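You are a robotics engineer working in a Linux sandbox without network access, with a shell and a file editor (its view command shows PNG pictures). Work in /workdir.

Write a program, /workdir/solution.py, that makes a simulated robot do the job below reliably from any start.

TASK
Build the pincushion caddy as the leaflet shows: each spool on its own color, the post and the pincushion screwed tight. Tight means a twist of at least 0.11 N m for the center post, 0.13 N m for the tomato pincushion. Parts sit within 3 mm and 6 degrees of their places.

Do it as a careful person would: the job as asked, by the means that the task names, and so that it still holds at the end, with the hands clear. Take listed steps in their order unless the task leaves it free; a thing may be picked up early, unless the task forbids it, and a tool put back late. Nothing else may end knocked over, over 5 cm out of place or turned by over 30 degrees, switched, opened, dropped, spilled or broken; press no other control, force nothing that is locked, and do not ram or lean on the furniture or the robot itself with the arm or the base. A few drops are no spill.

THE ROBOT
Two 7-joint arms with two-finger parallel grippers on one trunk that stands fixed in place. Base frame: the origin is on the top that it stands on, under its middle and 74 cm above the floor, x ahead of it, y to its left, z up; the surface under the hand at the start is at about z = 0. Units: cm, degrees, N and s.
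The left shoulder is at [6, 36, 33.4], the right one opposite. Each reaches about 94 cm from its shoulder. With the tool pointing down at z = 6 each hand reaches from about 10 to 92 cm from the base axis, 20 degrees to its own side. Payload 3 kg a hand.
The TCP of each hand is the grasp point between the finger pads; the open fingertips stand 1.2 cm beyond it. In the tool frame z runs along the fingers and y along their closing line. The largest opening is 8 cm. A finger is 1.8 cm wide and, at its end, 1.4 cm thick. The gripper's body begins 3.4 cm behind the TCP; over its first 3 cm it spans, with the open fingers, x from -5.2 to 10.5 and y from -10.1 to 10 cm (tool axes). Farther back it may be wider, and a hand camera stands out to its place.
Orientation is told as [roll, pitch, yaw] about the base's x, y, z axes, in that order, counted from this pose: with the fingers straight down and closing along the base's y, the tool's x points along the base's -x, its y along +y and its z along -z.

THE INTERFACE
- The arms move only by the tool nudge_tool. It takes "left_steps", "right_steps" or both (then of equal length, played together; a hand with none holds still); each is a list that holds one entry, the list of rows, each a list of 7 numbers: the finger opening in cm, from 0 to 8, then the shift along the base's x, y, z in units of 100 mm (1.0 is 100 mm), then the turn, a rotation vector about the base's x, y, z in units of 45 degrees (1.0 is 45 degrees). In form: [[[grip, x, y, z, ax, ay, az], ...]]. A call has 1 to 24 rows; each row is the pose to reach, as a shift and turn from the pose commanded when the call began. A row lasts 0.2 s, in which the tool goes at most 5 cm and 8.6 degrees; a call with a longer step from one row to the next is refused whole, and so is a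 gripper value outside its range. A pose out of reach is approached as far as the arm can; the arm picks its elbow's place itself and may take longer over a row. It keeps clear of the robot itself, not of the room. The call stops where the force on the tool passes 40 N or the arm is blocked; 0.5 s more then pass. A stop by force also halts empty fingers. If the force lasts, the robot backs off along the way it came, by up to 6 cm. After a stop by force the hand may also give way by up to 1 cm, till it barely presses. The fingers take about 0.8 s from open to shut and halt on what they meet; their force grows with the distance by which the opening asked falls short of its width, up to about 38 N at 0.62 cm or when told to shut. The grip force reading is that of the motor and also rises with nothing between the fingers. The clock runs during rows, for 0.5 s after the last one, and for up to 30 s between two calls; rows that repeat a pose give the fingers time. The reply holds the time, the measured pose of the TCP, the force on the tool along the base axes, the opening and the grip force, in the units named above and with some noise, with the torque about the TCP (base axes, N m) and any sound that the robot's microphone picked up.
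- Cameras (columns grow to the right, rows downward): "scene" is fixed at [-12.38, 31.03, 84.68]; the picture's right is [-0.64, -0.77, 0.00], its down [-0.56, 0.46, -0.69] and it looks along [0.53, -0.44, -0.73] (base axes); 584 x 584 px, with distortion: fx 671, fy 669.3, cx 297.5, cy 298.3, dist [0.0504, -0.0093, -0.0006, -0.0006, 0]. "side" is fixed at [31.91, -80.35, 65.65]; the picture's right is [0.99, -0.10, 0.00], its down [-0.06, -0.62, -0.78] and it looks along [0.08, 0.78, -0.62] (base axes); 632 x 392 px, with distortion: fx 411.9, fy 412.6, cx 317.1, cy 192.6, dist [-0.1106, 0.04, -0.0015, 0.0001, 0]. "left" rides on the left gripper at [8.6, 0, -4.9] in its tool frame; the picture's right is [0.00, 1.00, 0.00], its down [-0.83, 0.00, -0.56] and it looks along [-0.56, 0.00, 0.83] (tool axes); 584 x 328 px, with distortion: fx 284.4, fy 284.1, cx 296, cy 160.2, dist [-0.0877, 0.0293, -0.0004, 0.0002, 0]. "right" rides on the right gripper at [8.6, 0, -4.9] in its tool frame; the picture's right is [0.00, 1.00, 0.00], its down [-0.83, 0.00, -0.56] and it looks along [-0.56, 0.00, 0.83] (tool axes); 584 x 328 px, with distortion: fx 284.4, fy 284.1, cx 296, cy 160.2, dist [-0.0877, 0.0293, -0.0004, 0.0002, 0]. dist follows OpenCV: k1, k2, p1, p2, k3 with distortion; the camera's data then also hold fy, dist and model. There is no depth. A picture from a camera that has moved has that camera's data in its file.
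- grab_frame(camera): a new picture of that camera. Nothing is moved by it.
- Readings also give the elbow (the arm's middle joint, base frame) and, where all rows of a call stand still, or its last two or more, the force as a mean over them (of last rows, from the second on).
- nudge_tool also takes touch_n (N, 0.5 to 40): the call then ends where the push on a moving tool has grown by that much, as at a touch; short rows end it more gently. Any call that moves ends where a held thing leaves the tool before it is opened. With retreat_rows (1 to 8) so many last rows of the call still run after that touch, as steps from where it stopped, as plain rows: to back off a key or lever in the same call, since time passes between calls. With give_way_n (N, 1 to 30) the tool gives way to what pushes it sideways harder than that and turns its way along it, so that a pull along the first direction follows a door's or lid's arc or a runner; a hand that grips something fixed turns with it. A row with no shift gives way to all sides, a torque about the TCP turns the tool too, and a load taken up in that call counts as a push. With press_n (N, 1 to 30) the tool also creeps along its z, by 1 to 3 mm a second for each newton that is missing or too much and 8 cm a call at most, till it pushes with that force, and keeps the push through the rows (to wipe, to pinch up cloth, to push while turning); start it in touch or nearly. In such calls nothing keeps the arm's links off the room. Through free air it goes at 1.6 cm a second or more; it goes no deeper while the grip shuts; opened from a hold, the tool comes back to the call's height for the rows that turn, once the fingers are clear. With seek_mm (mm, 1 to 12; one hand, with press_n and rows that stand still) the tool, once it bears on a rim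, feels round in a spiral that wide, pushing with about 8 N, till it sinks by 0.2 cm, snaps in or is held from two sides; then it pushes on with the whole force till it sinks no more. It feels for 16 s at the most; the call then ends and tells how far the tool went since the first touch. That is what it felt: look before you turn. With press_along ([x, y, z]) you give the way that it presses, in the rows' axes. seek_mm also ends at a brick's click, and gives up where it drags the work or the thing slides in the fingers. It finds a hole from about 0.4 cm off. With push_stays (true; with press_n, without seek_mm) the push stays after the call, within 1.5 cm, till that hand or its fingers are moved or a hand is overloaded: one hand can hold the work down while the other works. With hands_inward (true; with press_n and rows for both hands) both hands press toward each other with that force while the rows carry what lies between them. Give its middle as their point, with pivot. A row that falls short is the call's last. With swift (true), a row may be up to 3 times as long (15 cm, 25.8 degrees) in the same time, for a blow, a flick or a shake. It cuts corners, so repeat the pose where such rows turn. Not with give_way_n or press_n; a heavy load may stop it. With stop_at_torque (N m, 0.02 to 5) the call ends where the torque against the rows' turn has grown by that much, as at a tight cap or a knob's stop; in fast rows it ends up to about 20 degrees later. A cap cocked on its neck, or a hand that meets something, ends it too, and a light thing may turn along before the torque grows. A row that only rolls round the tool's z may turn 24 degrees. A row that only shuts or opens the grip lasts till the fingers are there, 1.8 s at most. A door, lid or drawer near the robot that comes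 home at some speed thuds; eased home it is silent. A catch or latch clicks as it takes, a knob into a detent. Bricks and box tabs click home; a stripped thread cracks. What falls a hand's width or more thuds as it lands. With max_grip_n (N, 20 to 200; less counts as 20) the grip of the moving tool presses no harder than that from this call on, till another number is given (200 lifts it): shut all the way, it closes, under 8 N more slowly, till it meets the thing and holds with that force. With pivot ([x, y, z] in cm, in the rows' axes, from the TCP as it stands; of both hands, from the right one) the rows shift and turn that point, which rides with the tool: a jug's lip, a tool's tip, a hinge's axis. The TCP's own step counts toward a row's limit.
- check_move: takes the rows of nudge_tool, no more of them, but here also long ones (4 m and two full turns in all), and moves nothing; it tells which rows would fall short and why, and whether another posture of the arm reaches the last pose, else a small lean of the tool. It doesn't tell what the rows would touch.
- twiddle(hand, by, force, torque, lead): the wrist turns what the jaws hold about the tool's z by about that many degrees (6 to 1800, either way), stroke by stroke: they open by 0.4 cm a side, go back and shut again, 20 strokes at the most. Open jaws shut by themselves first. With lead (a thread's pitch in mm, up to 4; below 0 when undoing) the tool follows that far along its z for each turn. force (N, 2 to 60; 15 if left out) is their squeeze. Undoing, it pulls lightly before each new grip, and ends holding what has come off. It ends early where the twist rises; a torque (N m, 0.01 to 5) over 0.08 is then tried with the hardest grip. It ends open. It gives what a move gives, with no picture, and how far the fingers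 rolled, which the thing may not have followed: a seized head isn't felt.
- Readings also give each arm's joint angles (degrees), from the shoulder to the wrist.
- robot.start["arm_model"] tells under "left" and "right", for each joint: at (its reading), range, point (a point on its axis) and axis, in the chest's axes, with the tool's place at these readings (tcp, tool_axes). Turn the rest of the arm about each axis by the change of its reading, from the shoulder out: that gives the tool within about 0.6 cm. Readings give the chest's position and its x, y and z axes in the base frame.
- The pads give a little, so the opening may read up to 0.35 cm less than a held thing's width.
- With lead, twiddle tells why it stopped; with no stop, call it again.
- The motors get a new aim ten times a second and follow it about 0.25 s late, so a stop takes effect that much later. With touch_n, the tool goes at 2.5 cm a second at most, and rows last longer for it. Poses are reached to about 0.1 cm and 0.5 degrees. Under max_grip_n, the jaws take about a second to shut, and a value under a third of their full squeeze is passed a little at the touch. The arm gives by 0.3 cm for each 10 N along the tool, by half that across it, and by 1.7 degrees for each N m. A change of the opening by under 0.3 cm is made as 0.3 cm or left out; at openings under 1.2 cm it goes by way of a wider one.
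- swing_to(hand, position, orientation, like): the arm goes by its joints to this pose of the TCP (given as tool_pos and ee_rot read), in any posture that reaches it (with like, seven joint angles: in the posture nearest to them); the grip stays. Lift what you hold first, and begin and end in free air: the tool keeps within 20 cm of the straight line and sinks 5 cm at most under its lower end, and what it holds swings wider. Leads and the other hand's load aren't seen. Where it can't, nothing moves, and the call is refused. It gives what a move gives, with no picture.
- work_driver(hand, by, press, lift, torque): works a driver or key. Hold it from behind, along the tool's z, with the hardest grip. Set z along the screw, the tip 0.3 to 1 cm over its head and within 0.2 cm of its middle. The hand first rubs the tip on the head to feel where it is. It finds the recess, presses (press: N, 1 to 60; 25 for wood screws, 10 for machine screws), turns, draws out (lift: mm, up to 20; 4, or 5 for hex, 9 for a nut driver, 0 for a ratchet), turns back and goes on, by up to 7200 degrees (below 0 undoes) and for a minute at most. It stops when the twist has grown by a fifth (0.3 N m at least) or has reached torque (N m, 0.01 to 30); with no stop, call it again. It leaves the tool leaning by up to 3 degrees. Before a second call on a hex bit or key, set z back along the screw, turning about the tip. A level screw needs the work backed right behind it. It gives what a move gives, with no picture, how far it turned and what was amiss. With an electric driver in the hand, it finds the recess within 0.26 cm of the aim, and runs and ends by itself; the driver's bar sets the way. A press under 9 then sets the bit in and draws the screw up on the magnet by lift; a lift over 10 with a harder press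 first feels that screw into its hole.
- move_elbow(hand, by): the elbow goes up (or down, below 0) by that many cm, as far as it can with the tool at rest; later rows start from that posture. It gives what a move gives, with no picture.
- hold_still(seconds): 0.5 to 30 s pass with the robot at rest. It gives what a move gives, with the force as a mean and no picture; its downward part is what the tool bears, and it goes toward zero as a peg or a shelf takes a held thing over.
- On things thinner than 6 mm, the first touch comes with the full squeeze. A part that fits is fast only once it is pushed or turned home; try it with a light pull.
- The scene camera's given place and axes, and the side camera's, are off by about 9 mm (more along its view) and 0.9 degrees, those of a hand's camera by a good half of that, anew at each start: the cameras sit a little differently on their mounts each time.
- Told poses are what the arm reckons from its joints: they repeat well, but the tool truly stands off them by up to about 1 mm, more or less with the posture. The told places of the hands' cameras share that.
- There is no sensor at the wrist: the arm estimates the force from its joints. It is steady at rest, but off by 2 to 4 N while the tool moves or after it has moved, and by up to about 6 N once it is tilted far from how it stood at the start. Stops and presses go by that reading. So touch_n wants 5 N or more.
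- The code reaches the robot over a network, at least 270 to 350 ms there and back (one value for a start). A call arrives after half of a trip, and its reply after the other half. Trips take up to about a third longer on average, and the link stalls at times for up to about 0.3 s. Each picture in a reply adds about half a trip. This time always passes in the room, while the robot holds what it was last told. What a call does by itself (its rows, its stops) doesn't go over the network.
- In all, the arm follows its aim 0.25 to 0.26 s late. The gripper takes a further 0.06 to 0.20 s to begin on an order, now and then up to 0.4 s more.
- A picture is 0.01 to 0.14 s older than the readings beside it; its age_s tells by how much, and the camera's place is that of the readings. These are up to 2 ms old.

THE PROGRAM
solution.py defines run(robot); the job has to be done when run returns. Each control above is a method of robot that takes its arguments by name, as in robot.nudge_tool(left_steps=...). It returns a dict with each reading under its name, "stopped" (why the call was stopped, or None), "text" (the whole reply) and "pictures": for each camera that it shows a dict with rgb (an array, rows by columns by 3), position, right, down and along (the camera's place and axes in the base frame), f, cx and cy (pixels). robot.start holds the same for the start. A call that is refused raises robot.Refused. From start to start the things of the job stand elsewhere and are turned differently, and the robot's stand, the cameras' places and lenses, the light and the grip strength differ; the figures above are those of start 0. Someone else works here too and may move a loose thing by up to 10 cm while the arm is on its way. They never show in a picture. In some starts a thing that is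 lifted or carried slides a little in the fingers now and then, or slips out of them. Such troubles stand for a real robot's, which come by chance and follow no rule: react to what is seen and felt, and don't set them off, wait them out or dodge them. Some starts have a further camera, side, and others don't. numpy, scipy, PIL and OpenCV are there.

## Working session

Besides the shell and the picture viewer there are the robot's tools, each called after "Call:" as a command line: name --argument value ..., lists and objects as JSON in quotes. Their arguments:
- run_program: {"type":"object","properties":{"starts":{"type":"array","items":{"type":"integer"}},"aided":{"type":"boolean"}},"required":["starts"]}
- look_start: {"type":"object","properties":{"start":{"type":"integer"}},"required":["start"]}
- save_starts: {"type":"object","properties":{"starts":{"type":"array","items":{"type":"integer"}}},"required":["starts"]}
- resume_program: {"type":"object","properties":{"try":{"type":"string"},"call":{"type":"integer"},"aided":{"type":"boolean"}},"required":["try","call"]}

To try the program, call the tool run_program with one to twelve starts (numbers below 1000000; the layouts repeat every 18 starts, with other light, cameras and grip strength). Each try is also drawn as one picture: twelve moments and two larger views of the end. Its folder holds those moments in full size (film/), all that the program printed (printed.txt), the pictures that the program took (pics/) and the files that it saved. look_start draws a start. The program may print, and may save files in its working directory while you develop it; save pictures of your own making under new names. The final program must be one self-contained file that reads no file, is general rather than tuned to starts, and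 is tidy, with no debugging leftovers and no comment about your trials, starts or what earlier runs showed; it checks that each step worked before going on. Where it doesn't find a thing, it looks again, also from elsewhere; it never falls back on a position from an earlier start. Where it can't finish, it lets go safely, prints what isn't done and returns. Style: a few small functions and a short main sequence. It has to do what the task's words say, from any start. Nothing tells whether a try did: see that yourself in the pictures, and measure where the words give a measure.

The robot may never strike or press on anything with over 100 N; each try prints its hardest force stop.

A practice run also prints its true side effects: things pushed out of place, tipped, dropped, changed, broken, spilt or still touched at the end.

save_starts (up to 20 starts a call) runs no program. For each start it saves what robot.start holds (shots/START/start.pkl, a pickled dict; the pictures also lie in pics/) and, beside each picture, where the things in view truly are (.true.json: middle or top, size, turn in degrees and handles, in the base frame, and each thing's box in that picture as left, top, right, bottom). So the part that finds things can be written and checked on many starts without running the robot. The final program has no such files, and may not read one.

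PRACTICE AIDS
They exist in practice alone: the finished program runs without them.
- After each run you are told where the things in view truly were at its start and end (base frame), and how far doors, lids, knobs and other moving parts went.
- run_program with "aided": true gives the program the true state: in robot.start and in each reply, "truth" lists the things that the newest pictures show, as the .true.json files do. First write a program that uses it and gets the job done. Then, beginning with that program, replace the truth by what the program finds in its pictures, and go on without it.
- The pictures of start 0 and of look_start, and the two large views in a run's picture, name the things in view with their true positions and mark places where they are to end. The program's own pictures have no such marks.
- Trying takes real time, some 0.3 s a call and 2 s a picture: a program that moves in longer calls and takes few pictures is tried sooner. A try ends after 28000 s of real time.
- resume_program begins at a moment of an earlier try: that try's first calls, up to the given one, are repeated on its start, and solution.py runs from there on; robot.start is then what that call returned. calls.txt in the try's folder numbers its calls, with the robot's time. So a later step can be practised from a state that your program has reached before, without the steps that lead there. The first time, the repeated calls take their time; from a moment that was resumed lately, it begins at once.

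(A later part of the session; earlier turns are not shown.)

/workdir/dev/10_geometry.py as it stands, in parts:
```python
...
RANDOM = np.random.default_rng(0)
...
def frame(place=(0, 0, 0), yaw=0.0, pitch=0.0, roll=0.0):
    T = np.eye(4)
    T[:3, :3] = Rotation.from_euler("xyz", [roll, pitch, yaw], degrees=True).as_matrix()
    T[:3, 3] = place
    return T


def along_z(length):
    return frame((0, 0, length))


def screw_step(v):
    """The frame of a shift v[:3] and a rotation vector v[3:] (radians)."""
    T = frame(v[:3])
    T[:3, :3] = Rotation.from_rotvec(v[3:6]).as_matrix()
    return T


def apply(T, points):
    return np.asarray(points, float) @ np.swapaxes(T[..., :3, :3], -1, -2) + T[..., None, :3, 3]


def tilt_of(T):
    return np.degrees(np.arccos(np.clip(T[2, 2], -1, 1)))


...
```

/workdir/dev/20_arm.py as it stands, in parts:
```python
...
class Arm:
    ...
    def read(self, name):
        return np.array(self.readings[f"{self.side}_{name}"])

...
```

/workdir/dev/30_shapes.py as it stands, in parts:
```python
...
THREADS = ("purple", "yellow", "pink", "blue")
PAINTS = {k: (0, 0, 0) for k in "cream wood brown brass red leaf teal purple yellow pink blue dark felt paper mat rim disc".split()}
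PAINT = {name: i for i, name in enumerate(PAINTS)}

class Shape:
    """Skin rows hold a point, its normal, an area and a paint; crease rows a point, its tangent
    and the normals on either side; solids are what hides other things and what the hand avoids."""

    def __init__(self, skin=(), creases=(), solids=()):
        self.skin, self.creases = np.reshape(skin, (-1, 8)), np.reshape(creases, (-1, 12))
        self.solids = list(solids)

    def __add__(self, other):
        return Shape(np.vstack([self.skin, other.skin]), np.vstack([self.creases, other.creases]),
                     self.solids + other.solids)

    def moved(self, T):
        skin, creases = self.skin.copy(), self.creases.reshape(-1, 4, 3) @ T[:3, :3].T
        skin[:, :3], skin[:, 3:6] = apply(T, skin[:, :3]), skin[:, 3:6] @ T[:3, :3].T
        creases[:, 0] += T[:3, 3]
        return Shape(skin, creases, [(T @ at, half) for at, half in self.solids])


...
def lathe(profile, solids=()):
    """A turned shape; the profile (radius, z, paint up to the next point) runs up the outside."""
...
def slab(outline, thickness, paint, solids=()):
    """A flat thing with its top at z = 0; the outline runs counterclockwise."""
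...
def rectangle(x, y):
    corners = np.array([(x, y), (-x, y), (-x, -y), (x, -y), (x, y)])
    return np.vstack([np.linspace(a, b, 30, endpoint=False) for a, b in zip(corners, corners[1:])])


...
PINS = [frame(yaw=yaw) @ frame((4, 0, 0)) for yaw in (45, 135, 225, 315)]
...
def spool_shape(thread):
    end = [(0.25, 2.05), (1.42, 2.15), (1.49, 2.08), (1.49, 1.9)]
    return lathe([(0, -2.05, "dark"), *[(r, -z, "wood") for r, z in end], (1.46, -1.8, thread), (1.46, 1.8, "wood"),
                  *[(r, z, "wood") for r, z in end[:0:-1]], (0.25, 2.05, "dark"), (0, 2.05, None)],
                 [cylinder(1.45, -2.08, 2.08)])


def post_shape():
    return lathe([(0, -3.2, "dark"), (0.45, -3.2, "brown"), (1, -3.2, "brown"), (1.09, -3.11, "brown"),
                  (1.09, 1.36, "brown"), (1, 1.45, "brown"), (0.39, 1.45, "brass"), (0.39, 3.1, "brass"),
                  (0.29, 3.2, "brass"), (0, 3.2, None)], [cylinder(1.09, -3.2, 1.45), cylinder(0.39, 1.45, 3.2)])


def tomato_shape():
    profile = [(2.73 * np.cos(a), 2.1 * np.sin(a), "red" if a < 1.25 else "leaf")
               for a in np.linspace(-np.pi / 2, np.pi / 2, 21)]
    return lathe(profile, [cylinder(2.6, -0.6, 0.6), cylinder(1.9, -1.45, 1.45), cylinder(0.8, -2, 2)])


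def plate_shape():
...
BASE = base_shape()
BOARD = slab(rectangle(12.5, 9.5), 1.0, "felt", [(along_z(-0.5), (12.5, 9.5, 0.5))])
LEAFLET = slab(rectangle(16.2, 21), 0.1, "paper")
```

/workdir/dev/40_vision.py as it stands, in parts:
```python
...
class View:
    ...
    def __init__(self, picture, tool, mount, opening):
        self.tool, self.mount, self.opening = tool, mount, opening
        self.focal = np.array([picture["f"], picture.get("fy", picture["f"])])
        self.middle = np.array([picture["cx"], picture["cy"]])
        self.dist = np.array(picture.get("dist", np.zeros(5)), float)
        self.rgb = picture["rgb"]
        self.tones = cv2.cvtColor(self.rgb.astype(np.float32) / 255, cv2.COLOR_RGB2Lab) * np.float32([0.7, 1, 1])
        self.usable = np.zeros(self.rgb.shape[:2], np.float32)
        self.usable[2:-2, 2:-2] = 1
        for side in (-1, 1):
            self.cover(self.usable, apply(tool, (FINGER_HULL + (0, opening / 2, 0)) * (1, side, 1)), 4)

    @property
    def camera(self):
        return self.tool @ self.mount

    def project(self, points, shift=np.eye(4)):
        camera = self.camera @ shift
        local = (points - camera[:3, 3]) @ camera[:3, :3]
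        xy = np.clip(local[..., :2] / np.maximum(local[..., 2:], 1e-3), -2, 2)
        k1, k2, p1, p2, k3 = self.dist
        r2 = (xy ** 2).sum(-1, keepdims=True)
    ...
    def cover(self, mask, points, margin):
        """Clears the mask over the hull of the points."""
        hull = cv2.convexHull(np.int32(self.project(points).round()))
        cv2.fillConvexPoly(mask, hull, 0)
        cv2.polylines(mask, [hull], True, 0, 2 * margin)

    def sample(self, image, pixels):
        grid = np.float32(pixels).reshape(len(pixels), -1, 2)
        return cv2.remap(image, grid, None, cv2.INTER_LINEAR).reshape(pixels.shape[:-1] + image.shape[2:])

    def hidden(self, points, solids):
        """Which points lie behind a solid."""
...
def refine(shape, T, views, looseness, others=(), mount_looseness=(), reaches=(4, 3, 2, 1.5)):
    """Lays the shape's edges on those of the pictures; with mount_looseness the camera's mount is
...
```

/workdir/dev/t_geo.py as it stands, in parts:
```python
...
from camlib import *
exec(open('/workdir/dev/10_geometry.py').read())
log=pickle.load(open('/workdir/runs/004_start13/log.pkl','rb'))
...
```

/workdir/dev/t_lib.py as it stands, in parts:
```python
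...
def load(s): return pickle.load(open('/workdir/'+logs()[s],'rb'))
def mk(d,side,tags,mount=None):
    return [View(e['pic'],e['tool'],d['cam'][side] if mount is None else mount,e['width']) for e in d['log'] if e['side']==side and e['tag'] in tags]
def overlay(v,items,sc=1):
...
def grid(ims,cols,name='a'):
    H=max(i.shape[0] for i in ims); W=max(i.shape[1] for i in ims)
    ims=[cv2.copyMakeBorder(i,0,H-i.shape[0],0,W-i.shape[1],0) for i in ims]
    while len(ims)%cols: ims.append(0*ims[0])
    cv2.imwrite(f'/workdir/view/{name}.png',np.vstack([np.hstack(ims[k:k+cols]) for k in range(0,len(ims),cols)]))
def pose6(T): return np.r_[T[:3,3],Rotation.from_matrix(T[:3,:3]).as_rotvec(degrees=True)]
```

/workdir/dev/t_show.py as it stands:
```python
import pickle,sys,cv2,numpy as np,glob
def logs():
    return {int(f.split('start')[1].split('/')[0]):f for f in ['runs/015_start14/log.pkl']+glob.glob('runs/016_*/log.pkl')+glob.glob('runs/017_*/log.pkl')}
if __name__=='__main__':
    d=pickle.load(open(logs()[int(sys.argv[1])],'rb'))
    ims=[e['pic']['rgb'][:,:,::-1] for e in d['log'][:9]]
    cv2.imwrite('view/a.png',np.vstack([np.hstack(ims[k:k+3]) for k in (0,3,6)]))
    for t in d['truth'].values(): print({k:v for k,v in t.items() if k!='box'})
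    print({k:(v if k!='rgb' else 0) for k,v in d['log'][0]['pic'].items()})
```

```bash
cd /workdir; cat > dev/t_col1.py <<'E'
exec(open('/workdir/dev/t_lib.py').read())
cal=pickle.load(open('/workdir/dev/cal.pkl','rb'))
def feat(rgb):
    l=np.log(cv2.blur(rgb.astype(np.float32),(2,2))+12); return np.dstack([l[...,0]-l[...,1],l[...,2]-l[...,1],l.mean(2)])
for s in sorted(logs()):
    d=load(s)
    for side in ('left','right'):
        T,m=cal[s,side]; vs=mk(d,side,['first','cal','survey'],m)
        out=[]
        for v in vs:
            F=feat(v.rgb); sk=BASE.skin; p=sk[(sk[:,7]==PAINT['cream'])&(sk[:,5]>0.99),:3]; px=v.project(apply(T,p)); ok=v.sample(v.usable,px)>0.99
            out.append(np.median(v.sample(F,px)[ok],0))
        out=np.array(out); v=vs[0]; F=feat(v.rgb); w=np.median(out,0)
        ring=np.array([(np.cos(a),np.sin(a),0) for a in np.arange(20)])*1.2
        discs=[np.median(v.sample(F,v.project(apply(T@P,ring))),0)-w for P in PINS]
        print(s,side[0],w,out[:,2]-w[2],'tab',np.median(F.reshape(-1,3),0)-w,*discs)
E
python3 dev/t_col1.py
```

```text
0 l [ 0.11 -0.11  5.05] [-0.01  0.   -0.1  -0.06  0.01 -0.    0.01  0.03  0.07] tab [ 0.07 -0.04 -0.12] [ 0.31  0.73 -0.48] [-0.3   0.69 -0.66] [ 0.4   0.29 -0.11] [ 0.13 -0.81 -0.33]
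0 r [-0.09 -0.02  5.06] [ 0.05 -0.    0.08 -0.09  0.   -0.09 -0.01  0.03  0.03] tab [ 0.05 -0.02 -0.09] [ 0.29  0.76 -0.47] [-0.34  0.72 -0.54] [ 0.4   0.32 -0.01] [ 0.12 -0.8  -0.3 ]
1 l [ 0.13 -0.17  5.11] [-0.04 -0.01  0.01 -0.02  0.   -0.02  0.11  0.02  0.09] tab [ 0.05 -0.03 -0.2 ] [ 0.32  0.77 -0.61] [-0.35  0.74 -0.57] [0.37 0.29 0.05] [ 0.11 -0.82 -0.44]
1 r [ 0.07 -0.13  5.27] [ 0.03 -0.04  0.06 -0.02  0.02  0.   -0.06 -0.02  0.03] tab [ 0.05 -0.02 -0.27] [ 0.35  0.77 -0.5 ] [-0.31  0.71 -0.59] [0.35 0.27 0.02] [ 0.11 -0.83 -0.43]
2 l [ 0.11 -0.16  5.27] [-0.02  0.02  0.   -0.01  0.04 -0.06  0.02 -0.04  0.  ] tab [ 0.01  0.02 -0.43] [ 0.35  0.82 -0.55] [-0.39  0.76 -0.66] [ 0.4   0.29 -0.09] [ 0.12 -0.84 -0.45]
2 r [ 0.12 -0.14  5.32] [ 0.01  0.05 -0.11 -0.02  0.08  0.01 -0.09 -0.01] tab [ 0.02  0.02 -0.45] [ 0.36  0.81 -0.52] [-0.38  0.76 -0.65] [ 0.38  0.29 -0.05] [ 0.12 -0.88 -0.44]
3 l [ 0.06 -0.06  5.08] [ 0.01 -0.03 -0.01 -0.    0.   -0.06  0.08  0.08  0.08] tab [ 0.07 -0.03 -0.25] [ 0.33  0.77 -0.47] [-0.29  0.7  -0.53] [ 0.41  0.29 -0.06] [ 0.13 -0.88 -0.36]
3 r [ 0.09 -0.12  5.18] [ 0.09  0.05 -0.01 -0.04  0.06 -0.06 -0.06  0.01] tab [ 0.05 -0.02 -0.24] [ 0.33  0.76 -0.4 ] [-0.3   0.71 -0.47] [ 0.38  0.29 -0.01] [ 0.12 -0.87 -0.28]
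5 l [ 0.04 -0.1   5.23] [-0.06  0.03 -0.03 -0.   -0.09  0.01  0.    0.08  0.06] tab [ 0.07 -0.04 -0.28] [ 0.32  0.73 -0.55] [-0.31  0.71 -0.7 ] [ 0.39  0.29 -0.15] [ 0.12 -0.83 -0.38]
5 r [ 0.05 -0.12  5.27] [-0.09 -0.    0.    0.06 -0.04 -0.02  0.01  0.02] tab [ 0.05 -0.02 -0.4 ] [ 0.33  0.77 -0.55] [-0.33  0.72 -0.73] [ 0.39  0.3  -0.2 ] [ 0.12 -0.87 -0.44]
6 l [ 0.08 -0.15  5.17] [-0.03 -0.01 -0.04  0.05  0.01 -0.05  0.05  0.04  0.  ] tab [ 0.05 -0.01 -0.38] [ 0.36  0.8  -0.55] [-0.36  0.76 -0.77] [ 0.38  0.28 -0.11] [ 0.12 -0.96 -0.32]
6 r [ 0.09 -0.15  5.23] [-0.1   0.02 -0.04  0.01 -0.02  0.05  0.   -0.  ] tab [ 0.05 -0.01 -0.49] [ 0.37  0.83 -0.61] [-0.39  0.77 -0.85] [ 0.4   0.31 -0.18] [ 0.13 -1.02 -0.41]
14 l [ 0.09 -0.13  5.18] [ 0.   -0.   -0.01 -0.05 -0.    0.    0.06  0.02  0.09] tab [ 0.07 -0.04 -0.24] [ 0.33  0.73 -0.46] [-0.29  0.69 -0.62] [ 0.39  0.29 -0.11] [ 0.12 -0.83 -0.32]
14 r [ 0.08 -0.11  5.19] [-0.09  0.03  0.   -0.03  0.03 -0.05  0.02  0.05 -0.02] tab [ 0.06 -0.03 -0.38] [ 0.31  0.73 -0.57] [-0.3   0.7  -0.71] [ 0.38  0.29 -0.19] [ 0.12 -0.82 -0.44]
22 l [ 0.03 -0.06  5.13] [-0.17  0.03 -0.08  0.   -0.07 -0.12  0.04  0.01  0.04] tab [ 0.07 -0.04 -0.3 ] [ 0.32  0.74 -0.63] [-0.33  0.72 -0.82] [ 0.4   0.3  -0.28] [ 0.13 -0.83 -0.5 ]
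22 r [ 0.06 -0.1   5.09] [-0.01  0.03 -0.11  0.04  0.05 -0.04 -0.07  0.04  0.  ] tab [ 0.05 -0.02 -0.17] [ 0.31  0.77 -0.51] [-0.34  0.73 -0.6 ] [ 0.39  0.31 -0.08] [ 0.11 -0.82 -0.39]
25 l [ 0.06 -0.1   4.99] [ 0.06  0.    0.01 -0.03 -0.07 -0.06  0.05 -0.04  0.06] tab [ 0.07 -0.04 -0.09] [ 0.33  0.76 -0.38] [-0.36  0.74 -0.39] [ 0.41  0.3  -0.09] [ 0.14 -0.85 -0.32]
25 r [ 0.09 -0.16  5.26] [ 0.01  0.03 -0.08 -0.03  0.   -0.01 -0.01  0.11  0.1 ] tab [ 0.04 -0.01 -0.36] [ 0.31  0.74 -0.61] [-0.33  0.73 -0.5 ] [0.24 0.26 0.13] [ 0.12 -0.82 -0.47]
26 l [ 0.12 -0.15  5.18] [ 0.03  0.06 -0.09  0.03 -0.   -0.05  0.    0.   -0.02] tab [ 0.06 -0.04 -0.1 ] [ 0.32  0.75 -0.46] [-0.32  0.71 -0.63] [ 0.39  0.3  -0.1 ] [ 0.12 -0.85 -0.32]
26 r [ 0.1  -0.15  5.12] [ 0.08  0.06 -0.01 -0.05 -0.02 -0.    0.05  0.    0.05] tab [ 0.06 -0.04 -0.09] [ 0.31  0.74 -0.38] [-0.28  0.68 -0.54] [ 0.38  0.29 -0.04] [ 0.12 -0.8  -0.26]
27 l [ 0.06 -0.08  5.17] [-0.02  0.    0.03 -0.   -0.06 -0.01  0.09  0.06  0.13] tab [ 0.09 -0.06 -0.11] [ 0.33  0.74 -0.48] [-0.27  0.68 -0.63] [ 0.41  0.29 -0.14] [ 0.13 -0.85 -0.38]
27 r [ 0.08 -0.11  5.14] [ 0.    0.05 -0.01 -0.02  0.02  0.   -0.04  0.04 -0.02] tab [ 0.04 -0.02 -0.16] [ 0.31  0.75 -0.5 ] [-0.3   0.69 -0.57] [ 0.38  0.29 -0.08] [ 0.1  -0.8  -0.37]
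28 l [ 0.04 -0.05  5.13] [ 0.01  0.01 -0.09 -0.07  0.07 -0.04  0.   -0.    0.03] tab [ 0.08 -0.04 -0.14] [ 0.33  0.77 -0.49] [-0.34  0.73 -0.6 ] [ 0.41  0.31 -0.1 ] [ 0.14 -0.87 -0.35]
28 r [ 0.08 -0.09  5.09] [-0.05  0.04  0.04 -0.06  0.08 -0.06 -0.01  0.02  0.  ] tab [ 0.06 -0.03 -0.21] [ 0.31  0.77 -0.54] [-0.33  0.74 -0.61] [ 0.4   0.31 -0.12] [ 0.13 -0.83 -0.42]
29 l [ 0.06 -0.11  5.02] [ 0.04 -0.02 -0.09 -0.09  0.01 -0.05  0.08  0.    0.03] tab [ 0.06 -0.04 -0.2 ] [ 0.32  0.73 -0.44] [-0.27  0.67 -0.47] [ 0.4   0.27 -0.02] [ 0.14 -0.84 -0.33]
29 r [ 0.11 -0.16  5.11] [-0.04  0.04  0.01 -0.08  0.08 -0.12 -0.05  0.    0.06] tab [ 0.04 -0.02 -0.39] [ 0.31  0.73 -0.5 ] [-0.25  0.67 -0.56] [ 0.38  0.29 -0.12] [ 0.13 -0.85 -0.4 ]
30 l [ 0.06 -0.1   5.06] [-0.01 -0.04  0.   -0.02  0.   -0.    0.13  0.06  0.09] tab [ 0.07 -0.04 -0.18] [ 0.34  0.78 -0.51] [-0.35  0.72 -0.67] [ 0.41  0.3  -0.12] [ 0.13 -0.89 -0.35]
30 r [ 0.06 -0.08  5.04] [-0.07  0.    0.02 -0.06  0.01 -0.01 -0.    0.06  0.01] tab [ 0.06 -0.03 -0.25] [ 0.32  0.77 -0.58] [-0.33  0.73 -0.69] [ 0.4   0.31 -0.15] [ 0.12 -0.86 -0.43]
31 l [ 0.06 -0.1   5.05] [ 0.03 -0.04  0.01 -0.06 -0.09 -0.03  0.06  0.    0.18] tab [ 0.08 -0.06 -0.16] [ 0.32  0.72 -0.42] [-0.27  0.68 -0.63] [ 0.41  0.28 -0.12] [ 0.14 -0.84 -0.33]
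31 r [ 0.08 -0.13  5.07] [ 0.01 -0.09 -0.06 -0.1   0.   -0.11  0.04  0.05  0.1 ] tab [ 0.05 -0.02 -0.27] [ 0.32  0.76 -0.46] [-0.3   0.7  -0.63] [ 0.4  0.3 -0.1] [ 0.12 -0.83 -0.39]
33 l [ 0.11 -0.18  4.83] [-0.01  0.   -0.04  0.03  0.    0.05 -0.01 -0.01  0.13] tab [ 0.06 -0.03 -0.05] [ 0.32  0.77 -0.46] [-0.36  0.73 -0.63] [ 0.41  0.31 -0.14] [ 0.13 -0.85 -0.35]
33 r [ 0.09 -0.16  4.92] [ 0.01  0.04  0.06 -0.08 -0.03 -0.08  0.07  0.   -0.05] tab [ 0.06 -0.02 -0.07] [ 0.32  0.77 -0.46] [-0.34  0.75 -0.54] [ 0.41  0.32 -0.08] [ 0.13 -0.83 -0.37]
34 l [ 0.09 -0.12  5.1 ] [ 0.07  0.02 -0.   -0.01 -0.11 -0.09  0.    0.05  0.01] tab [ 0.04 -0.   -0.16] [ 0.31  0.78 -0.42] [-0.36  0.74 -0.46] [0.39 0.29 0.11] [ 0.11 -0.76 -0.39]
34 r [ 0.15 -0.15  5.08] [ 0.   -0.04  0.01 -0.12  0.02  0.01 -0.05  0.01 -0.06] tab [ 0.04 -0.   -0.3 ] [ 0.34  0.79 -0.5 ] [-0.4   0.75 -0.55] [0.4  0.29 0.04] [ 0.11 -0.8  -0.47]
35 l [-0.01 -0.02  5.14] [-0.01 -0.02 -0.01  0.03  0.07  0.   -0.    0.02  0.04] tab [ 0.08 -0.04 -0.25] [ 0.33  0.74 -0.49] [-0.32  0.72 -0.67] [ 0.4   0.3  -0.13] [ 0.13 -0.85 -0.36]
35 r [ 0.1  -0.13  5.17] [-0.01  0.01 -0.04  0.06  0.06 -0.09  0.   -0.02  0.09] tab [ 0.06 -0.02 -0.27] [ 0.33  0.77 -0.49] [-0.33  0.73 -0.66] [ 0.4   0.31 -0.1 ] [ 0.12 -0.86 -0.37]
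37 l [ 0.1  -0.12  4.79] [ 0.17 -0.01  0.   -0.01 -0.04 -0.06  0.1   0.03  0.09] tab [ 0.06 -0.03  0.09] [ 0.31  0.76 -0.3 ] [-0.38  0.75 -0.33] [0.4  0.32 0.05] [ 0.13 -0.82 -0.18]
37 r [ 0.08 -0.13  5.06] [ 0.04 -0.06  0.   -0.08  0.01 -0.09 -0.13  0.08  0.09] tab [ 0.05 -0.02 -0.18] [ 0.33  0.76 -0.42] [-0.34  0.73 -0.41] [ 0.39  0.31 -0.07] [ 0.13 -0.83 -0.34]
```

```bash
cd /workdir; python3 -c "import matplotlib; print(matplotlib.__version__)"; cat > dev/t_col2.py <<'E'
exec(open('/workdir/dev/t_lib.py').read())
cal=pickle.load(open('/workdir/dev/cal.pkl','rb'))
def feat(rgb):
    l=np.log(cv2.blur(rgb.astype(np.float32),(3,3))+12); return np.dstack([l[...,0]-l[...,1],l[...,2]-l[...,1],l.mean(2)])
SP=spool_shape('blue'); SH=dict(spool=SP,post=post_shape(),pincushion=tomato_shape(),plate=plate_shape())
data={}
def add(k,x): data.setdefault(k,[]).append(x)
def paints(v,F,shape,T,others=()):
    sk=shape.skin; P=apply(T,sk[:,:3]); ray=v.camera[:3,3]-P; c=((sk[:,3:6]@T[:3,:3].T)*ray).sum(1)/norm(ray,axis=1)
    px=v.project(P); ok=(c>0.25)&(v.sample(v.usable,px)>0.99)&(RANDOM.random(len(c))<c*sk[:,6]/sk[:,6].max()*600/len(c)*3)
    if not ok.any(): return np.zeros((0,3)),np.zeros(0,int)
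    idx=np.flatnonzero(ok); idx=idx[~v.hidden(P[idx],[(T@a,h) for a,h in shape.solids]+list(others))]
    if not len(idx): return np.zeros((0,3)),np.zeros(0,int)
    return v.sample(F,px[idx]),sk[idx,7].astype(int)
names=list(PAINTS)
for s in sorted(logs()):
    d=load(s); seen={}
    for e in d['log']:
        for t in e['truth']: seen[(t['name'],tuple(t['centre']))]=t
    for side in ('left','right'):
        T,m=cal[s,side]; vs=mk(d,side,['cal','survey'],m); Fs=[feat(v.rgb) for v in vs]
        w=np.median(np.vstack([(lambda f,p:f[p==PAINT['cream']])(*paints(v,F,BASE,T)) for v,F in zip(vs[:5],Fs)]),0)
        for v,F in zip(vs,Fs):
            F=np.float32(F-w); f,p=paints(v,F,BASE,T)
            add('cream',f[p==PAINT['cream']][:60]); f=f[p==PAINT['disc']]
            for k,mu in dict(purple=(.33,.76),blue=(-.33,.72),pink=(.39,.3),yellow=(.12,-.84)).items(): add('d'+k,f[norm(f[:,:2]-mu,axis=1)<0.25])
            px=v.project(apply(T,[(x*7.5+RANDOM.normal(),y*7+RANDOM.normal()*.3,-1.4) for x in (-1.2,1.2) for y in (-1,0,1)]*3)); add('mat',v.sample(F,px)[v.sample(v.usable,px)>0.99])
            px=v.project(np.c_[RANDOM.uniform(10,45,200),RANDOM.choice([-1,1],200)*RANDOM.uniform(31,45,200)+T[1,3],np.zeros(200)]); add('table',v.sample(F,px)[v.sample(v.usable,px)>0.99])
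            for (n,c),t in seen.items():
                k=n.split()[-1]
                if k=='board': add('felt',paints(v,F,BOARD,frame((*c[:2],1),t['yaw']+90))[0][::20])
                if k=='leaflet': add('paper',paints(v,F,LEAFLET,frame(c,t['yaw']+90,-55))[0][::10])
                if k in SH and t['tilt']==0:
                    f,p=paints(v,F,SH[k],frame(c,t['yaw']))
                    for j in np.unique(p):
                        x=f[p==j]; nm=names[j]
                        if nm=='blue':
                            md=np.median(x,0); mu=dict(purple=(.33,.76),blue=(-.5,.72),pink=(.39,.3),yellow=(.12,-.84)); nm=min(mu,key=lambda q:norm(md[:2]-mu[q]))
                        add(nm,x)
data={k:np.vstack(x) for k,x in data.items()}
pickle.dump(data,open('/workdir/dev/cols.pkl','wb'))
for k,x in data.items(): print(k,len(x),np.median(x,0),np.percentile(x,16,0),np.percentile(x,84,0))
E
python3 dev/t_col2.py
```

```text
cream 17973 [ 0.   -0.    0.01] [-0.02 -0.02 -0.14] [0.02 0.02 0.16]
dpurple 2317 [ 0.32  0.76 -0.49] [ 0.28  0.67 -0.59] [ 0.36  0.8  -0.42]
dblue 2196 [-0.31  0.71 -0.6 ] [-0.37  0.61 -0.72] [-0.23  0.75 -0.47]
dpink 2669 [ 0.39  0.29 -0.1 ] [ 0.3   0.22 -0.21] [ 0.42  0.32 -0.01]
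dyellow 2212 [ 0.13 -0.83 -0.4 ] [ 0.11 -0.91 -0.52] [ 0.14 -0.73 -0.31]
mat 4332 [-0.55 -0.1  -0.71] [-0.58 -0.12 -0.87] [-0.51 -0.08 -0.56]
table 21420 [ 0.07 -0.04 -0.15] [ 0.05 -0.06 -0.36] [ 0.09 -0.01  0.01]
wood 62898 [ 0.2  -0.23 -0.29] [ 0.16 -0.28 -0.53] [ 0.24 -0.11 -0.13]
pink 18530 [ 0.4   0.29 -0.39] [ 0.32  0.2  -0.63] [ 0.43  0.33 -0.15]
dark 1486 [ 0.33 -0.39 -1.16] [ 0.28 -0.48 -1.5 ] [ 0.4  -0.32 -0.83]
purple 13924 [ 0.37  0.82 -0.78] [ 0.28  0.54 -1.05] [ 0.41  0.87 -0.45]
yellow 22913 [ 0.12 -0.96 -0.6 ] [ 0.1  -1.12 -0.84] [ 0.14 -0.62 -0.26]
blue 21394 [-0.41  0.74 -0.95] [-0.53  0.48 -1.18] [-0.12  0.8  -0.65]
red 33106 [ 1.23 -0.03 -1.07] [ 0.64 -0.25 -1.37] [ 1.62  0.1  -0.78]
leaf 2789 [-0.62 -0.43 -0.64] [-0.72 -0.45 -0.77] [-0.3  -0.4  -0.51]
felt 22341 [-0.07  0.15 -0.36] [-0.1   0.01 -0.58] [ 0.03  0.17 -0.21]
paper 2715 [-0.01  0.06 -0.04] [-0.04 -0.02 -0.57] [0.03 0.09 0.18]
teal 152468 [-0.44  0.09 -0.41] [-0.46  0.06 -0.59] [-0.4   0.11 -0.26]
brown 19893 [ 0.22 -0.09 -1.1 ] [ 0.16 -0.16 -1.32] [ 0.26 -0.02 -0.84]
brass 2476 [ 0.18 -0.64 -0.6 ] [ 0.14 -0.81 -0.86] [ 0.23 -0.45 -0.3 ]Traceback (most recent call last):
  File "<string>", line 1, in <module>
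    import matplotlib; print(matplotlib.__version__)
    ^^^^^^^^^^^^^^^^^
ModuleNotFoundError: No module named 'matplotlib'
```

```bash
cd /workdir; cat > dev/t_col3.py <<'E'
import pickle,numpy as np,cv2
np.set_printoptions(suppress=True,precision=2,linewidth=190)
data=pickle.load(open('/workdir/dev/cols.pkl','rb'))
col=dict(cream=(200,230,240),mat=(0,120,0),table=(255,255,0),wood=(0,140,255),pink=(200,130,255),dark=(60,60,60),purple=(200,0,130),yellow=(0,255,255),blue=(255,60,0),red=(0,0,255),leaf=(0,255,0),felt=(150,150,150),paper=(255,255,255),teal=(160,170,0),brown=(30,60,130),brass=(0,160,160))
ims=[]
for (a,b),(x0,x1,y0,y1) in (((0,1),(-1,2,-1.5,1.2)),((0,1),(-0.2,0.5,-0.5,0.25)),((0,2),(-0.2,0.5,-2,0.6))):
    im=np.zeros((600,600,3),np.uint8)
    for g in np.arange(-2,2,0.1 if x1-x0<1 else 0.5):
        X=int((g-x0)/(x1-x0)*600); cv2.line(im,(X,0),(X,600),(40,40,40)); cv2.putText(im,f'{g:.1f}',(X,12),0,0.35,(255,255,255))
    for g in np.arange(-2,2,0.1 if y1-y0<1 else 0.5):
        Y=int((y1-g)/(y1-y0)*600); cv2.line(im,(0,Y),(600,Y),(40,40,40)); cv2.putText(im,f'{g:.1f}',(0,Y),0,0.35,(255,255,255))
    for k,c in col.items():
        x=data[k]; x=x[np.random.permutation(len(x))[:1200]]
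        for p in x: cv2.circle(im,(int((p[a]-x0)/(x1-x0)*600),int((y1-p[b])/(y1-y0)*600)),1,c,-1)
    ims.append(im)
cv2.imwrite('/workdir/view/a.png',np.hstack(ims))
E
python3 dev/t_col3.py
```

```text
(no output)
```

View /workdir/view/a.png

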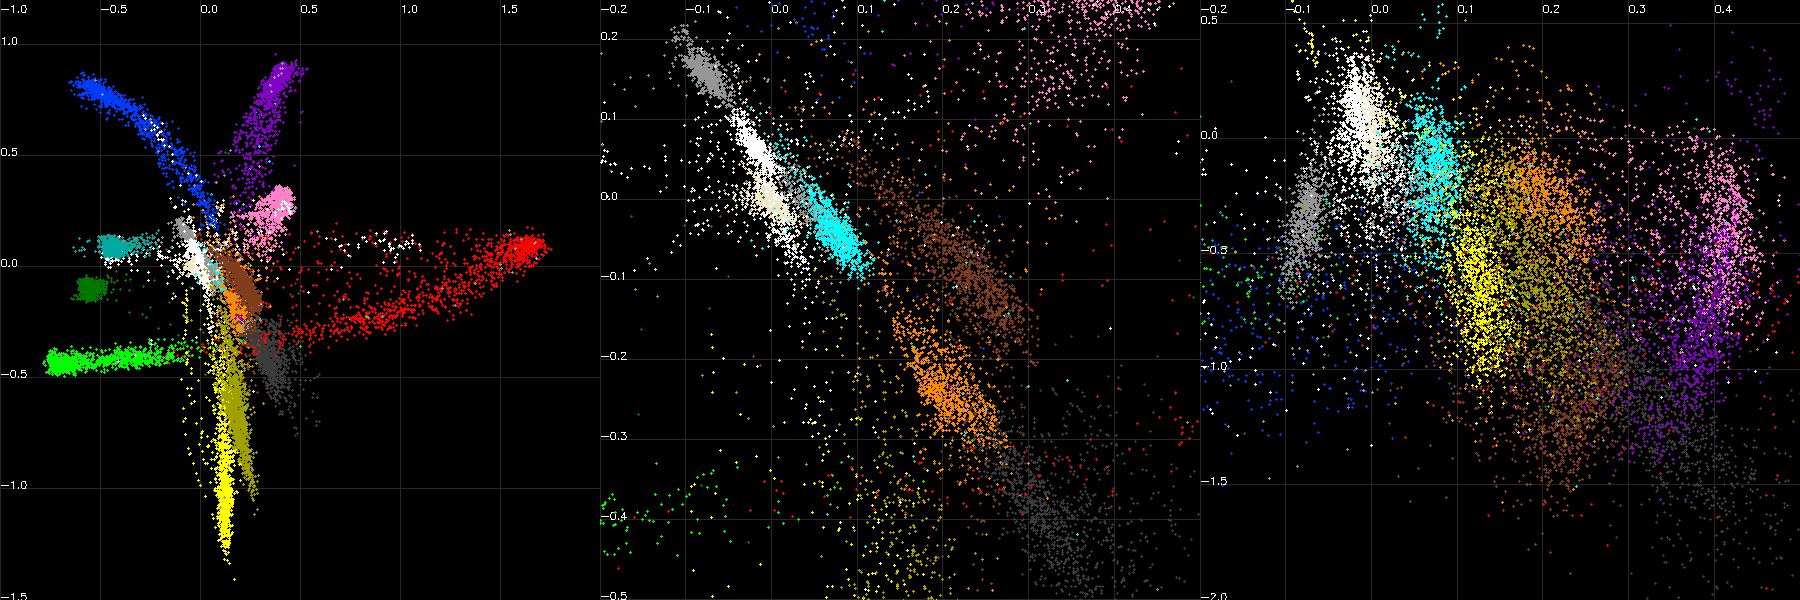

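```bash
cd /workdir; python3 - <<'E'
import re
p='dev/30_shapes.py'; s=open(p).read()
a=s.index('PAINTS = {k'); b=s.index('class Shape')
s=s[:a]+'''# A paint is a streak in log(red / green) and log(blue / green), counted from the cream of the base:
# its middle, its half length and its width; then its log(brightness).
PAINTS = {
    "purple": ((0.35, 0.78), (0.06, 0.14), 0.05, -0.7), "yellow": ((0.12, -0.95), (0, 0.2), 0.035, -0.55),
    "pink": ((0.39, 0.28), (0.05, 0.05), 0.04, -0.35), "blue": ((-0.42, 0.73), (0.13, -0.1), 0.05, -0.85),
    "red": ((1.3, -0.05), (0.35, 0.12), 0.08, -1.1), "leaf": ((-0.6, -0.43), (0.15, 0), 0.05, -0.65),
    "teal": ((-0.43, 0.09), (0.05, 0), 0.04, -0.4), "mat": ((-0.55, -0.1), (0.06, 0.01), 0.04, -0.7),
    "wood": ((0.21, -0.24), (0.035, -0.05), 0.025, -0.35), "brown": ((0.23, -0.09), (0.05, -0.06), 0.025, -1.1),
    "brass": ((0.19, -0.7), (0.04, -0.2), 0.04, -0.6), "dark": ((0.34, -0.4), (0.05, -0.07), 0.06, -1.2),
    "cream": ((0, 0), (0.015, -0.02), 0.018, 0), "paper": ((-0.02, 0.07), (0.015, -0.02), 0.02, 0),
    "felt": ((-0.08, 0.155), (0.015, -0.02), 0.02, -0.4), "table": ((0.07, -0.04), (0.02, -0.03), 0.02, -0.3)}
PAINT = {name: i for i, name in enumerate([*PAINTS, "disc"])}


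'''+s[b:]
s=s.replace('LEAFLET = slab(rectangle(16.2, 21), 0.1, "paper")','LEAFLET = slab(rectangle(16.2, 21), 0.1, "paper", [(along_z(-15), (16.5, 21.5, 15))]).moved(frame((0, 0, 13.3), pitch=-55))\nDISC = lathe([(1.9, 0, "disc"), (0, 0, None)])')
open(p,'w').write(s)
p='dev/10_geometry.py'; s=open(p).read()
a=s.index('def screw_step'); b=s.index('def apply')
s=s[:a]+'''def screw_step(v):
    """The frames of shifts v[..., :3] and rotation vectors v[..., 3:6] (radians)."""
    T = np.tile(np.eye(4), v.shape[:-1] + (1, 1))
    T[..., :3, 3], T[..., :3, :3] = v[..., :3], Rotation.from_rotvec(v[..., 3:6]).as_matrix()
    return T


'''+s[b:]
open(p,'w').write(s)
p='dev/40_vision.py'; s=open(p).read()
s=s.replace('''    @property
    def camera(self):''','''        levels = np.log(cv2.GaussianBlur(self.rgb.astype(np.float32), (0, 0), 0.7) + 12)
        self.colours = levels @ np.float32([[1, 0, 1 / 3], [-1, -1, 1 / 3], [0, 1, 1 / 3]])

    def judge(self, white):
        """Works out for each paint and pixel how much speaks for it, from -1 to 1."""
        likely = []
        for middle, streak, width, brightness in PAINTS.values():
            spread = np.outer((*streak, 0), (*streak, 0)) + np.diag([width, width, 0.3]) ** 2
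            off = (self.colours - np.float32(white + (*middle, brightness))) @ np.float32(np.linalg.cholesky(inv(spread)))
            likely.append((1 + (off * off).sum(2) / 8) ** -5.5 / np.float32(np.sqrt(np.linalg.det(spread))))
        share = np.array(likely + [sum(likely[:4])]) / (sum(likely) + 3)
        self.evidence = np.clip(4 * share - 1, -1, 1) * self.usable

    @property
    def camera(self):''').replace('''(1, side, 1)), 4)

        levels''','''(1, side, 1)), 4)
        levels''')
s=s.replace('''    def sample(self''','''    def ground(self, pixels, heights):
        """The points at these heights that show at the pixels."""
        xy = cv2.undistortPoints(((pixels - self.middle) / self.focal)[:, None], np.eye(3), self.dist)[:, 0]
        rays = np.column_stack([xy, np.ones(len(xy))]) @ self.camera[:3, :3].T
        return self.camera[:3, 3] + rays * ((heights - self.camera[2, 3]) / np.minimum(rays[:, 2], -0.01))[:, None]

    def sample(self''')
s+='''

def unexplained(view, known):
    """The view's evidence, less what the known things (shape and frame) account for."""
    ceiling = np.ones_like(view.usable)
    for shape, T in known:
        view.cover(ceiling, apply(T, np.vstack([shape.skin[::7, :3], shape.creases[:, :3]])), 1)
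    return np.minimum(view.evidence, ceiling)


def support(shape, poses, views, evidence):
    """For each pose, the pixels that speak for the shape less those against it, and all that it covers."""
    area = np.cumsum(shape.skin[:, 6])
    skin = shape.skin[np.searchsorted(area, (np.arange(200) + 0.5) / 200 * area[-1])]
    points, normals = apply(poses, skin[:, :3]), skin[:, 3:6] @ poses[:, :3, :3].swapaxes(1, 2)
    score, covered = np.zeros((2, len(poses)))
    for view, votes in zip(views, evidence):
        ray = view.camera[:3, 3] - points
        size = np.maximum((ray * normals).sum(2), 0) / norm(ray, axis=2) ** 3 * area[-1] / 200 * view.focal.prod()
        x, y = np.moveaxis(np.clip(view.project(points) + 0.5, 0, np.subtract(view.usable.shape[::-1], 1)).astype(int), 2, 0)
        score += (size * votes[skin[:, 7].astype(int), y, x]).sum(1)
        covered += (size * view.usable[y, x]).sum(1)
    return score, covered


def search(shape, poses, views, evidence, spread):
    """Breeds the poses that the colours support best; gives the winner and its share of support."""
    for k in range(9):
        score, covered = support(shape, poses, views, evidence)
        best = score.argsort()[::-1][:30 - 3 * k]
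        winner = poses[best[0]], score[best[0]] / max(covered[best[0]], 60)
        parents = poses[np.resize(best, 250)]
        poses = np.vstack([poses[best], parents @ screw_step(RANDOM.normal(size=(250, 6)) * spread * 0.7 ** k)])
    return winner


def guesses(paint, views, evidence, heights, tilts, yaw=180):
    """Random poses at the pixels that show the paint."""
    places = [np.zeros((1, 3))]
    for view, votes in zip(views, evidence):
        pixels = np.argwhere(cv2.blur(votes[PAINT[paint]], (5, 5)) > 0.3)[:, ::-1]
        if len(pixels):
            places.append(view.ground(RANDOM.choice(pixels, 600), RANDOM.uniform(*heights, 600)))
    places = np.vstack(places)
    places = RANDOM.choice(places[norm(places[:, :2] - (28, 0), axis=1) < 60], 1500)
    angles = np.column_stack([RANDOM.uniform(-yaw, yaw, 1500), RANDOM.choice(tilts, 1500)])
    return screw_step(np.column_stack([places, Rotation.from_euler("ZY", angles, degrees=True).as_rotvec()]))
'''
open(p,'w').write(s)
E
cat > dev/t_find1.py <<'E'
exec(open('/workdir/dev/t_lib.py').read())
cal=pickle.load(open('/workdir/dev/cal.pkl','rb'))
SH={t:(spool_shape(t),t,'spool') for t in THREADS}; SH=dict(tomato=(tomato_shape(),'red','pincushion'),plate=(plate_shape(),'teal','plate'),**SH,post=(post_shape(),'brown','post'))
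FLAT=np.array([1,1,1e-4,1e-4,1e-4,0.2]); ims=[]
for s in map(int,sys.argv[1:]) if sys.argv[1:] else sorted(logs()):
    d=load(s); seen={}
    for e in d['log']:
        for t in e['truth']: seen[(t['name'],tuple(t['centre']))]=t
    for side in ('left','right'):
        t0=time.time(); B,m=cal[s,side]
        v=mk(d,side,['first'])[0]; v.judge(np.median(v.colours,(0,1))-(0.06,-0.03,-0.2))
        T,sh=search(BASE,guesses('disc',[v],[v.evidence],(1.7,1.7),[0]),[v],[v.evidence],FLAT*2)
        out=f'{s} {side[0]} base {norm((inv(B)@T)[:2,3]):.1f} {(pose6(T)[5]+45)%90-45:.0f} {sh:.2f}'
        vs=mk(d,side,['first','survey'],m); cr=apply(B,[(r*np.cos(a),r*np.sin(a),0) for a in np.arange(4)*np.pi/2 for r in (2,3,4,5)])
        white=np.median(np.vstack([x.sample(x.colours,x.project(cr)) for x in mk(d,side,['cal'],m)]),0)
        for x in vs: x.judge(white)
        ev=[x.evidence for x in vs]; items=[(BASE,B)]
        g=guesses('paper',vs,ev,(2,13),[0],20); g[:,0,3]+=(13.3-g[:,2,3])*0.7; g[:,2,3]=0
        L,sh=search(LEAFLET,g,vs,ev,FLAT*(3,3,1,1,1,0.5)); L,fit=refine(LEAFLET,L,vs,FLAT,reaches=(8,4,2)); t=d['truth']['caddy leaflet']
        out+=f" leaf {pose6(inv(frame(t['centre'],t['yaw']+90))@L)[[0,1,5]].round(1)} {sh:.2f} {fit:.2f}"
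        known=[(LEAFLET,L)]+[(DISC,B@P) for P in PINS]; items.append((LEAFLET,L))
        for k in range(2):
            ev=[unexplained(x,known+items[2:]) for x in vs]
            T,sh=search(BOARD,guesses('felt',vs,ev,(1,1),[0],20),vs,ev,FLAT*(3,3,1,1,1,0.5)); T,fit=refine(BOARD,T,vs,FLAT,reaches=(4,2)); items.append((BOARD,T))
            e=min((pose6(inv(frame(c,t['yaw']+90))@T)[[0,1,5]] for (n,c),t in seen.items() if 'board' in n),key=norm)
            out+=f' board {e.round(1)} {sh:.2f} {fit:.2f}'
        out+='\n    '
        for name,(shape,paint,tn) in SH.items():
            ev=[unexplained(x,known) for x in vs]
            T,sh=search(shape,guesses(paint,vs,ev,(1,5),[0,0,45,90,90]),vs,ev,np.array([.7,.7,.7,.4,.4,.4]))
            T2,fit=refine(shape,T,vs,(.5,.5,.5,.2,.2,.2 if name=='plate' else 1e-4),[(A@a,h) for S,A in items for a,h in S.solids],reaches=(3,2,1.5))
            (n,c),t=min(((k,t) for k,t in seen.items() if tn in k[0]),key=lambda kt:norm(kt[0][1]-T2[:3,3]))
            tl=lambda T:min(abs(tilt_of(T)-t['tilt']),abs(180-tilt_of(T)-t['tilt']) if tn in('spool','plate') else 999)
            out+=f'{name[:3]} {norm(c-T[:3,3]):.1f}/{tl(T):.0f}>{norm(c-T2[:3,3]):.1f}/{tl(T2):.0f} {sh:.2f} {fit:.2f} | '
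            known.append((shape,T2)); items.append((shape,T2))
        print(out,round(time.time()-t0))
        if sys.argv[1:]: ims+=[overlay(x,items,1.5) for x in vs[1:3]]
if ims: grid(ims,2)
E
python3 dev/t_find1.py 14
```

```text
14 l base 0.1 -1 0.69 leaf [-54.  -34.   -0.3] 1.00 0.09 board [ 0.3  0.4 -0. ] 0.84 0.41 board [0.4 1.5 0.1] 0.68 0.42
    tom 0.1/3>0.1/3 0.79 0.00 | pla 0.3/6>0.1/1 0.99 0.81 | pur 0.3/5>0.2/6 0.72 0.51 | yel 0.1/4>0.1/1 0.72 0.80 | pin 0.2/10>0.2/1 0.76 0.55 | blu 0.1/4>0.2/4 0.67 0.79 | pos 0.3/4>0.1/3 0.65 0.59 |  11
14 r base 32.9 21 0.61 leaf [-0.1  0.4 -0.1] 0.38 0.69 board [ 0.4  1.2 -0. ] 0.84 0.35 board [ 0.4  1.4 -0.1] 0.72 0.42
    tom 0.1/11>0.2/24 0.79 0.78 | pla 0.3/10>0.0/1 0.99 0.79 | pur 0.1/0>0.3/5 0.70 0.62 | yel 0.1/2>0.0/1 0.68 0.82 | pin 0.4/6>0.5/5 0.67 0.59 | blu 0.1/1>0.2/4 0.68 0.83 | pos 0.2/0>0.1/2 0.67 0.58 |  10
```

View /workdir/view/a.png

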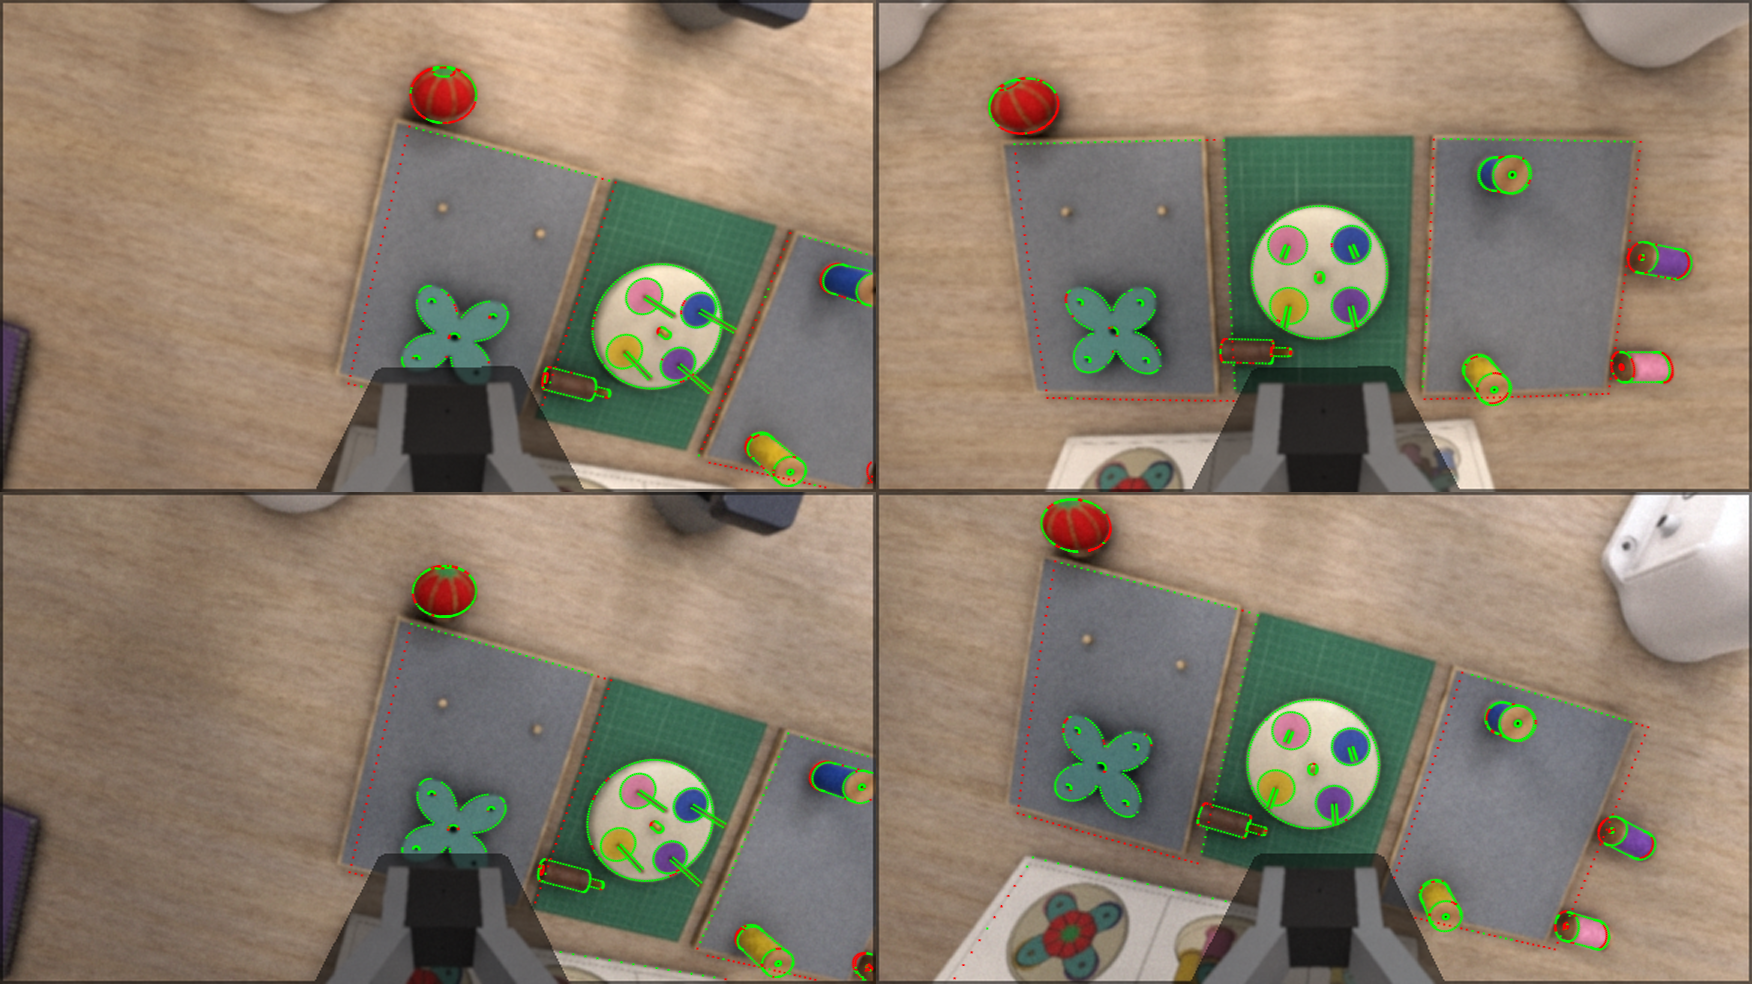

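```bash
cd /workdir; cat > dev/t_board.py <<'E'
exec(open('/workdir/dev/t_lib.py').read())
cal=pickle.load(open('/workdir/dev/cal.pkl','rb')); ims=[]
for s in (14,22,25,26):
    d=load(s); B,m=cal[s,'right']; vs=mk(d,'right',['survey'],m)
    for name,v in (('caddy parts board',vs[-1]),):
        t=d['truth'][name]; T=frame((*t['centre'][:2],1),t['yaw']+90)
        X,Y=np.meshgrid(np.arange(-14,14,0.04),np.arange(-11,11,0.04)); P=np.dstack([X,Y,0*X+(0 if s!=26 else 1.2)])
        im=cv2.remap(v.rgb[:,:,::-1].copy(),np.float32(v.project(apply(T,P.reshape(-1,3))).reshape(*X.shape,2)),None,cv2.INTER_CUBIC)
        for x in (-12.5,-12,12,12.5,-6,0,5): cv2.line(im,(int((x+14)*25),0),(int((x+14)*25),100),(0,0,255)); 
        for y in (-9.5,-9,9,9.5,-4.5,0,4.5): cv2.line(im,(0,int((y+11)*25)),(150,int((y+11)*25)),(0,0,255))
        ims.append(im)
grid(ims,2)
E
python3 dev/t_board.py
```

```text
(no output)
```

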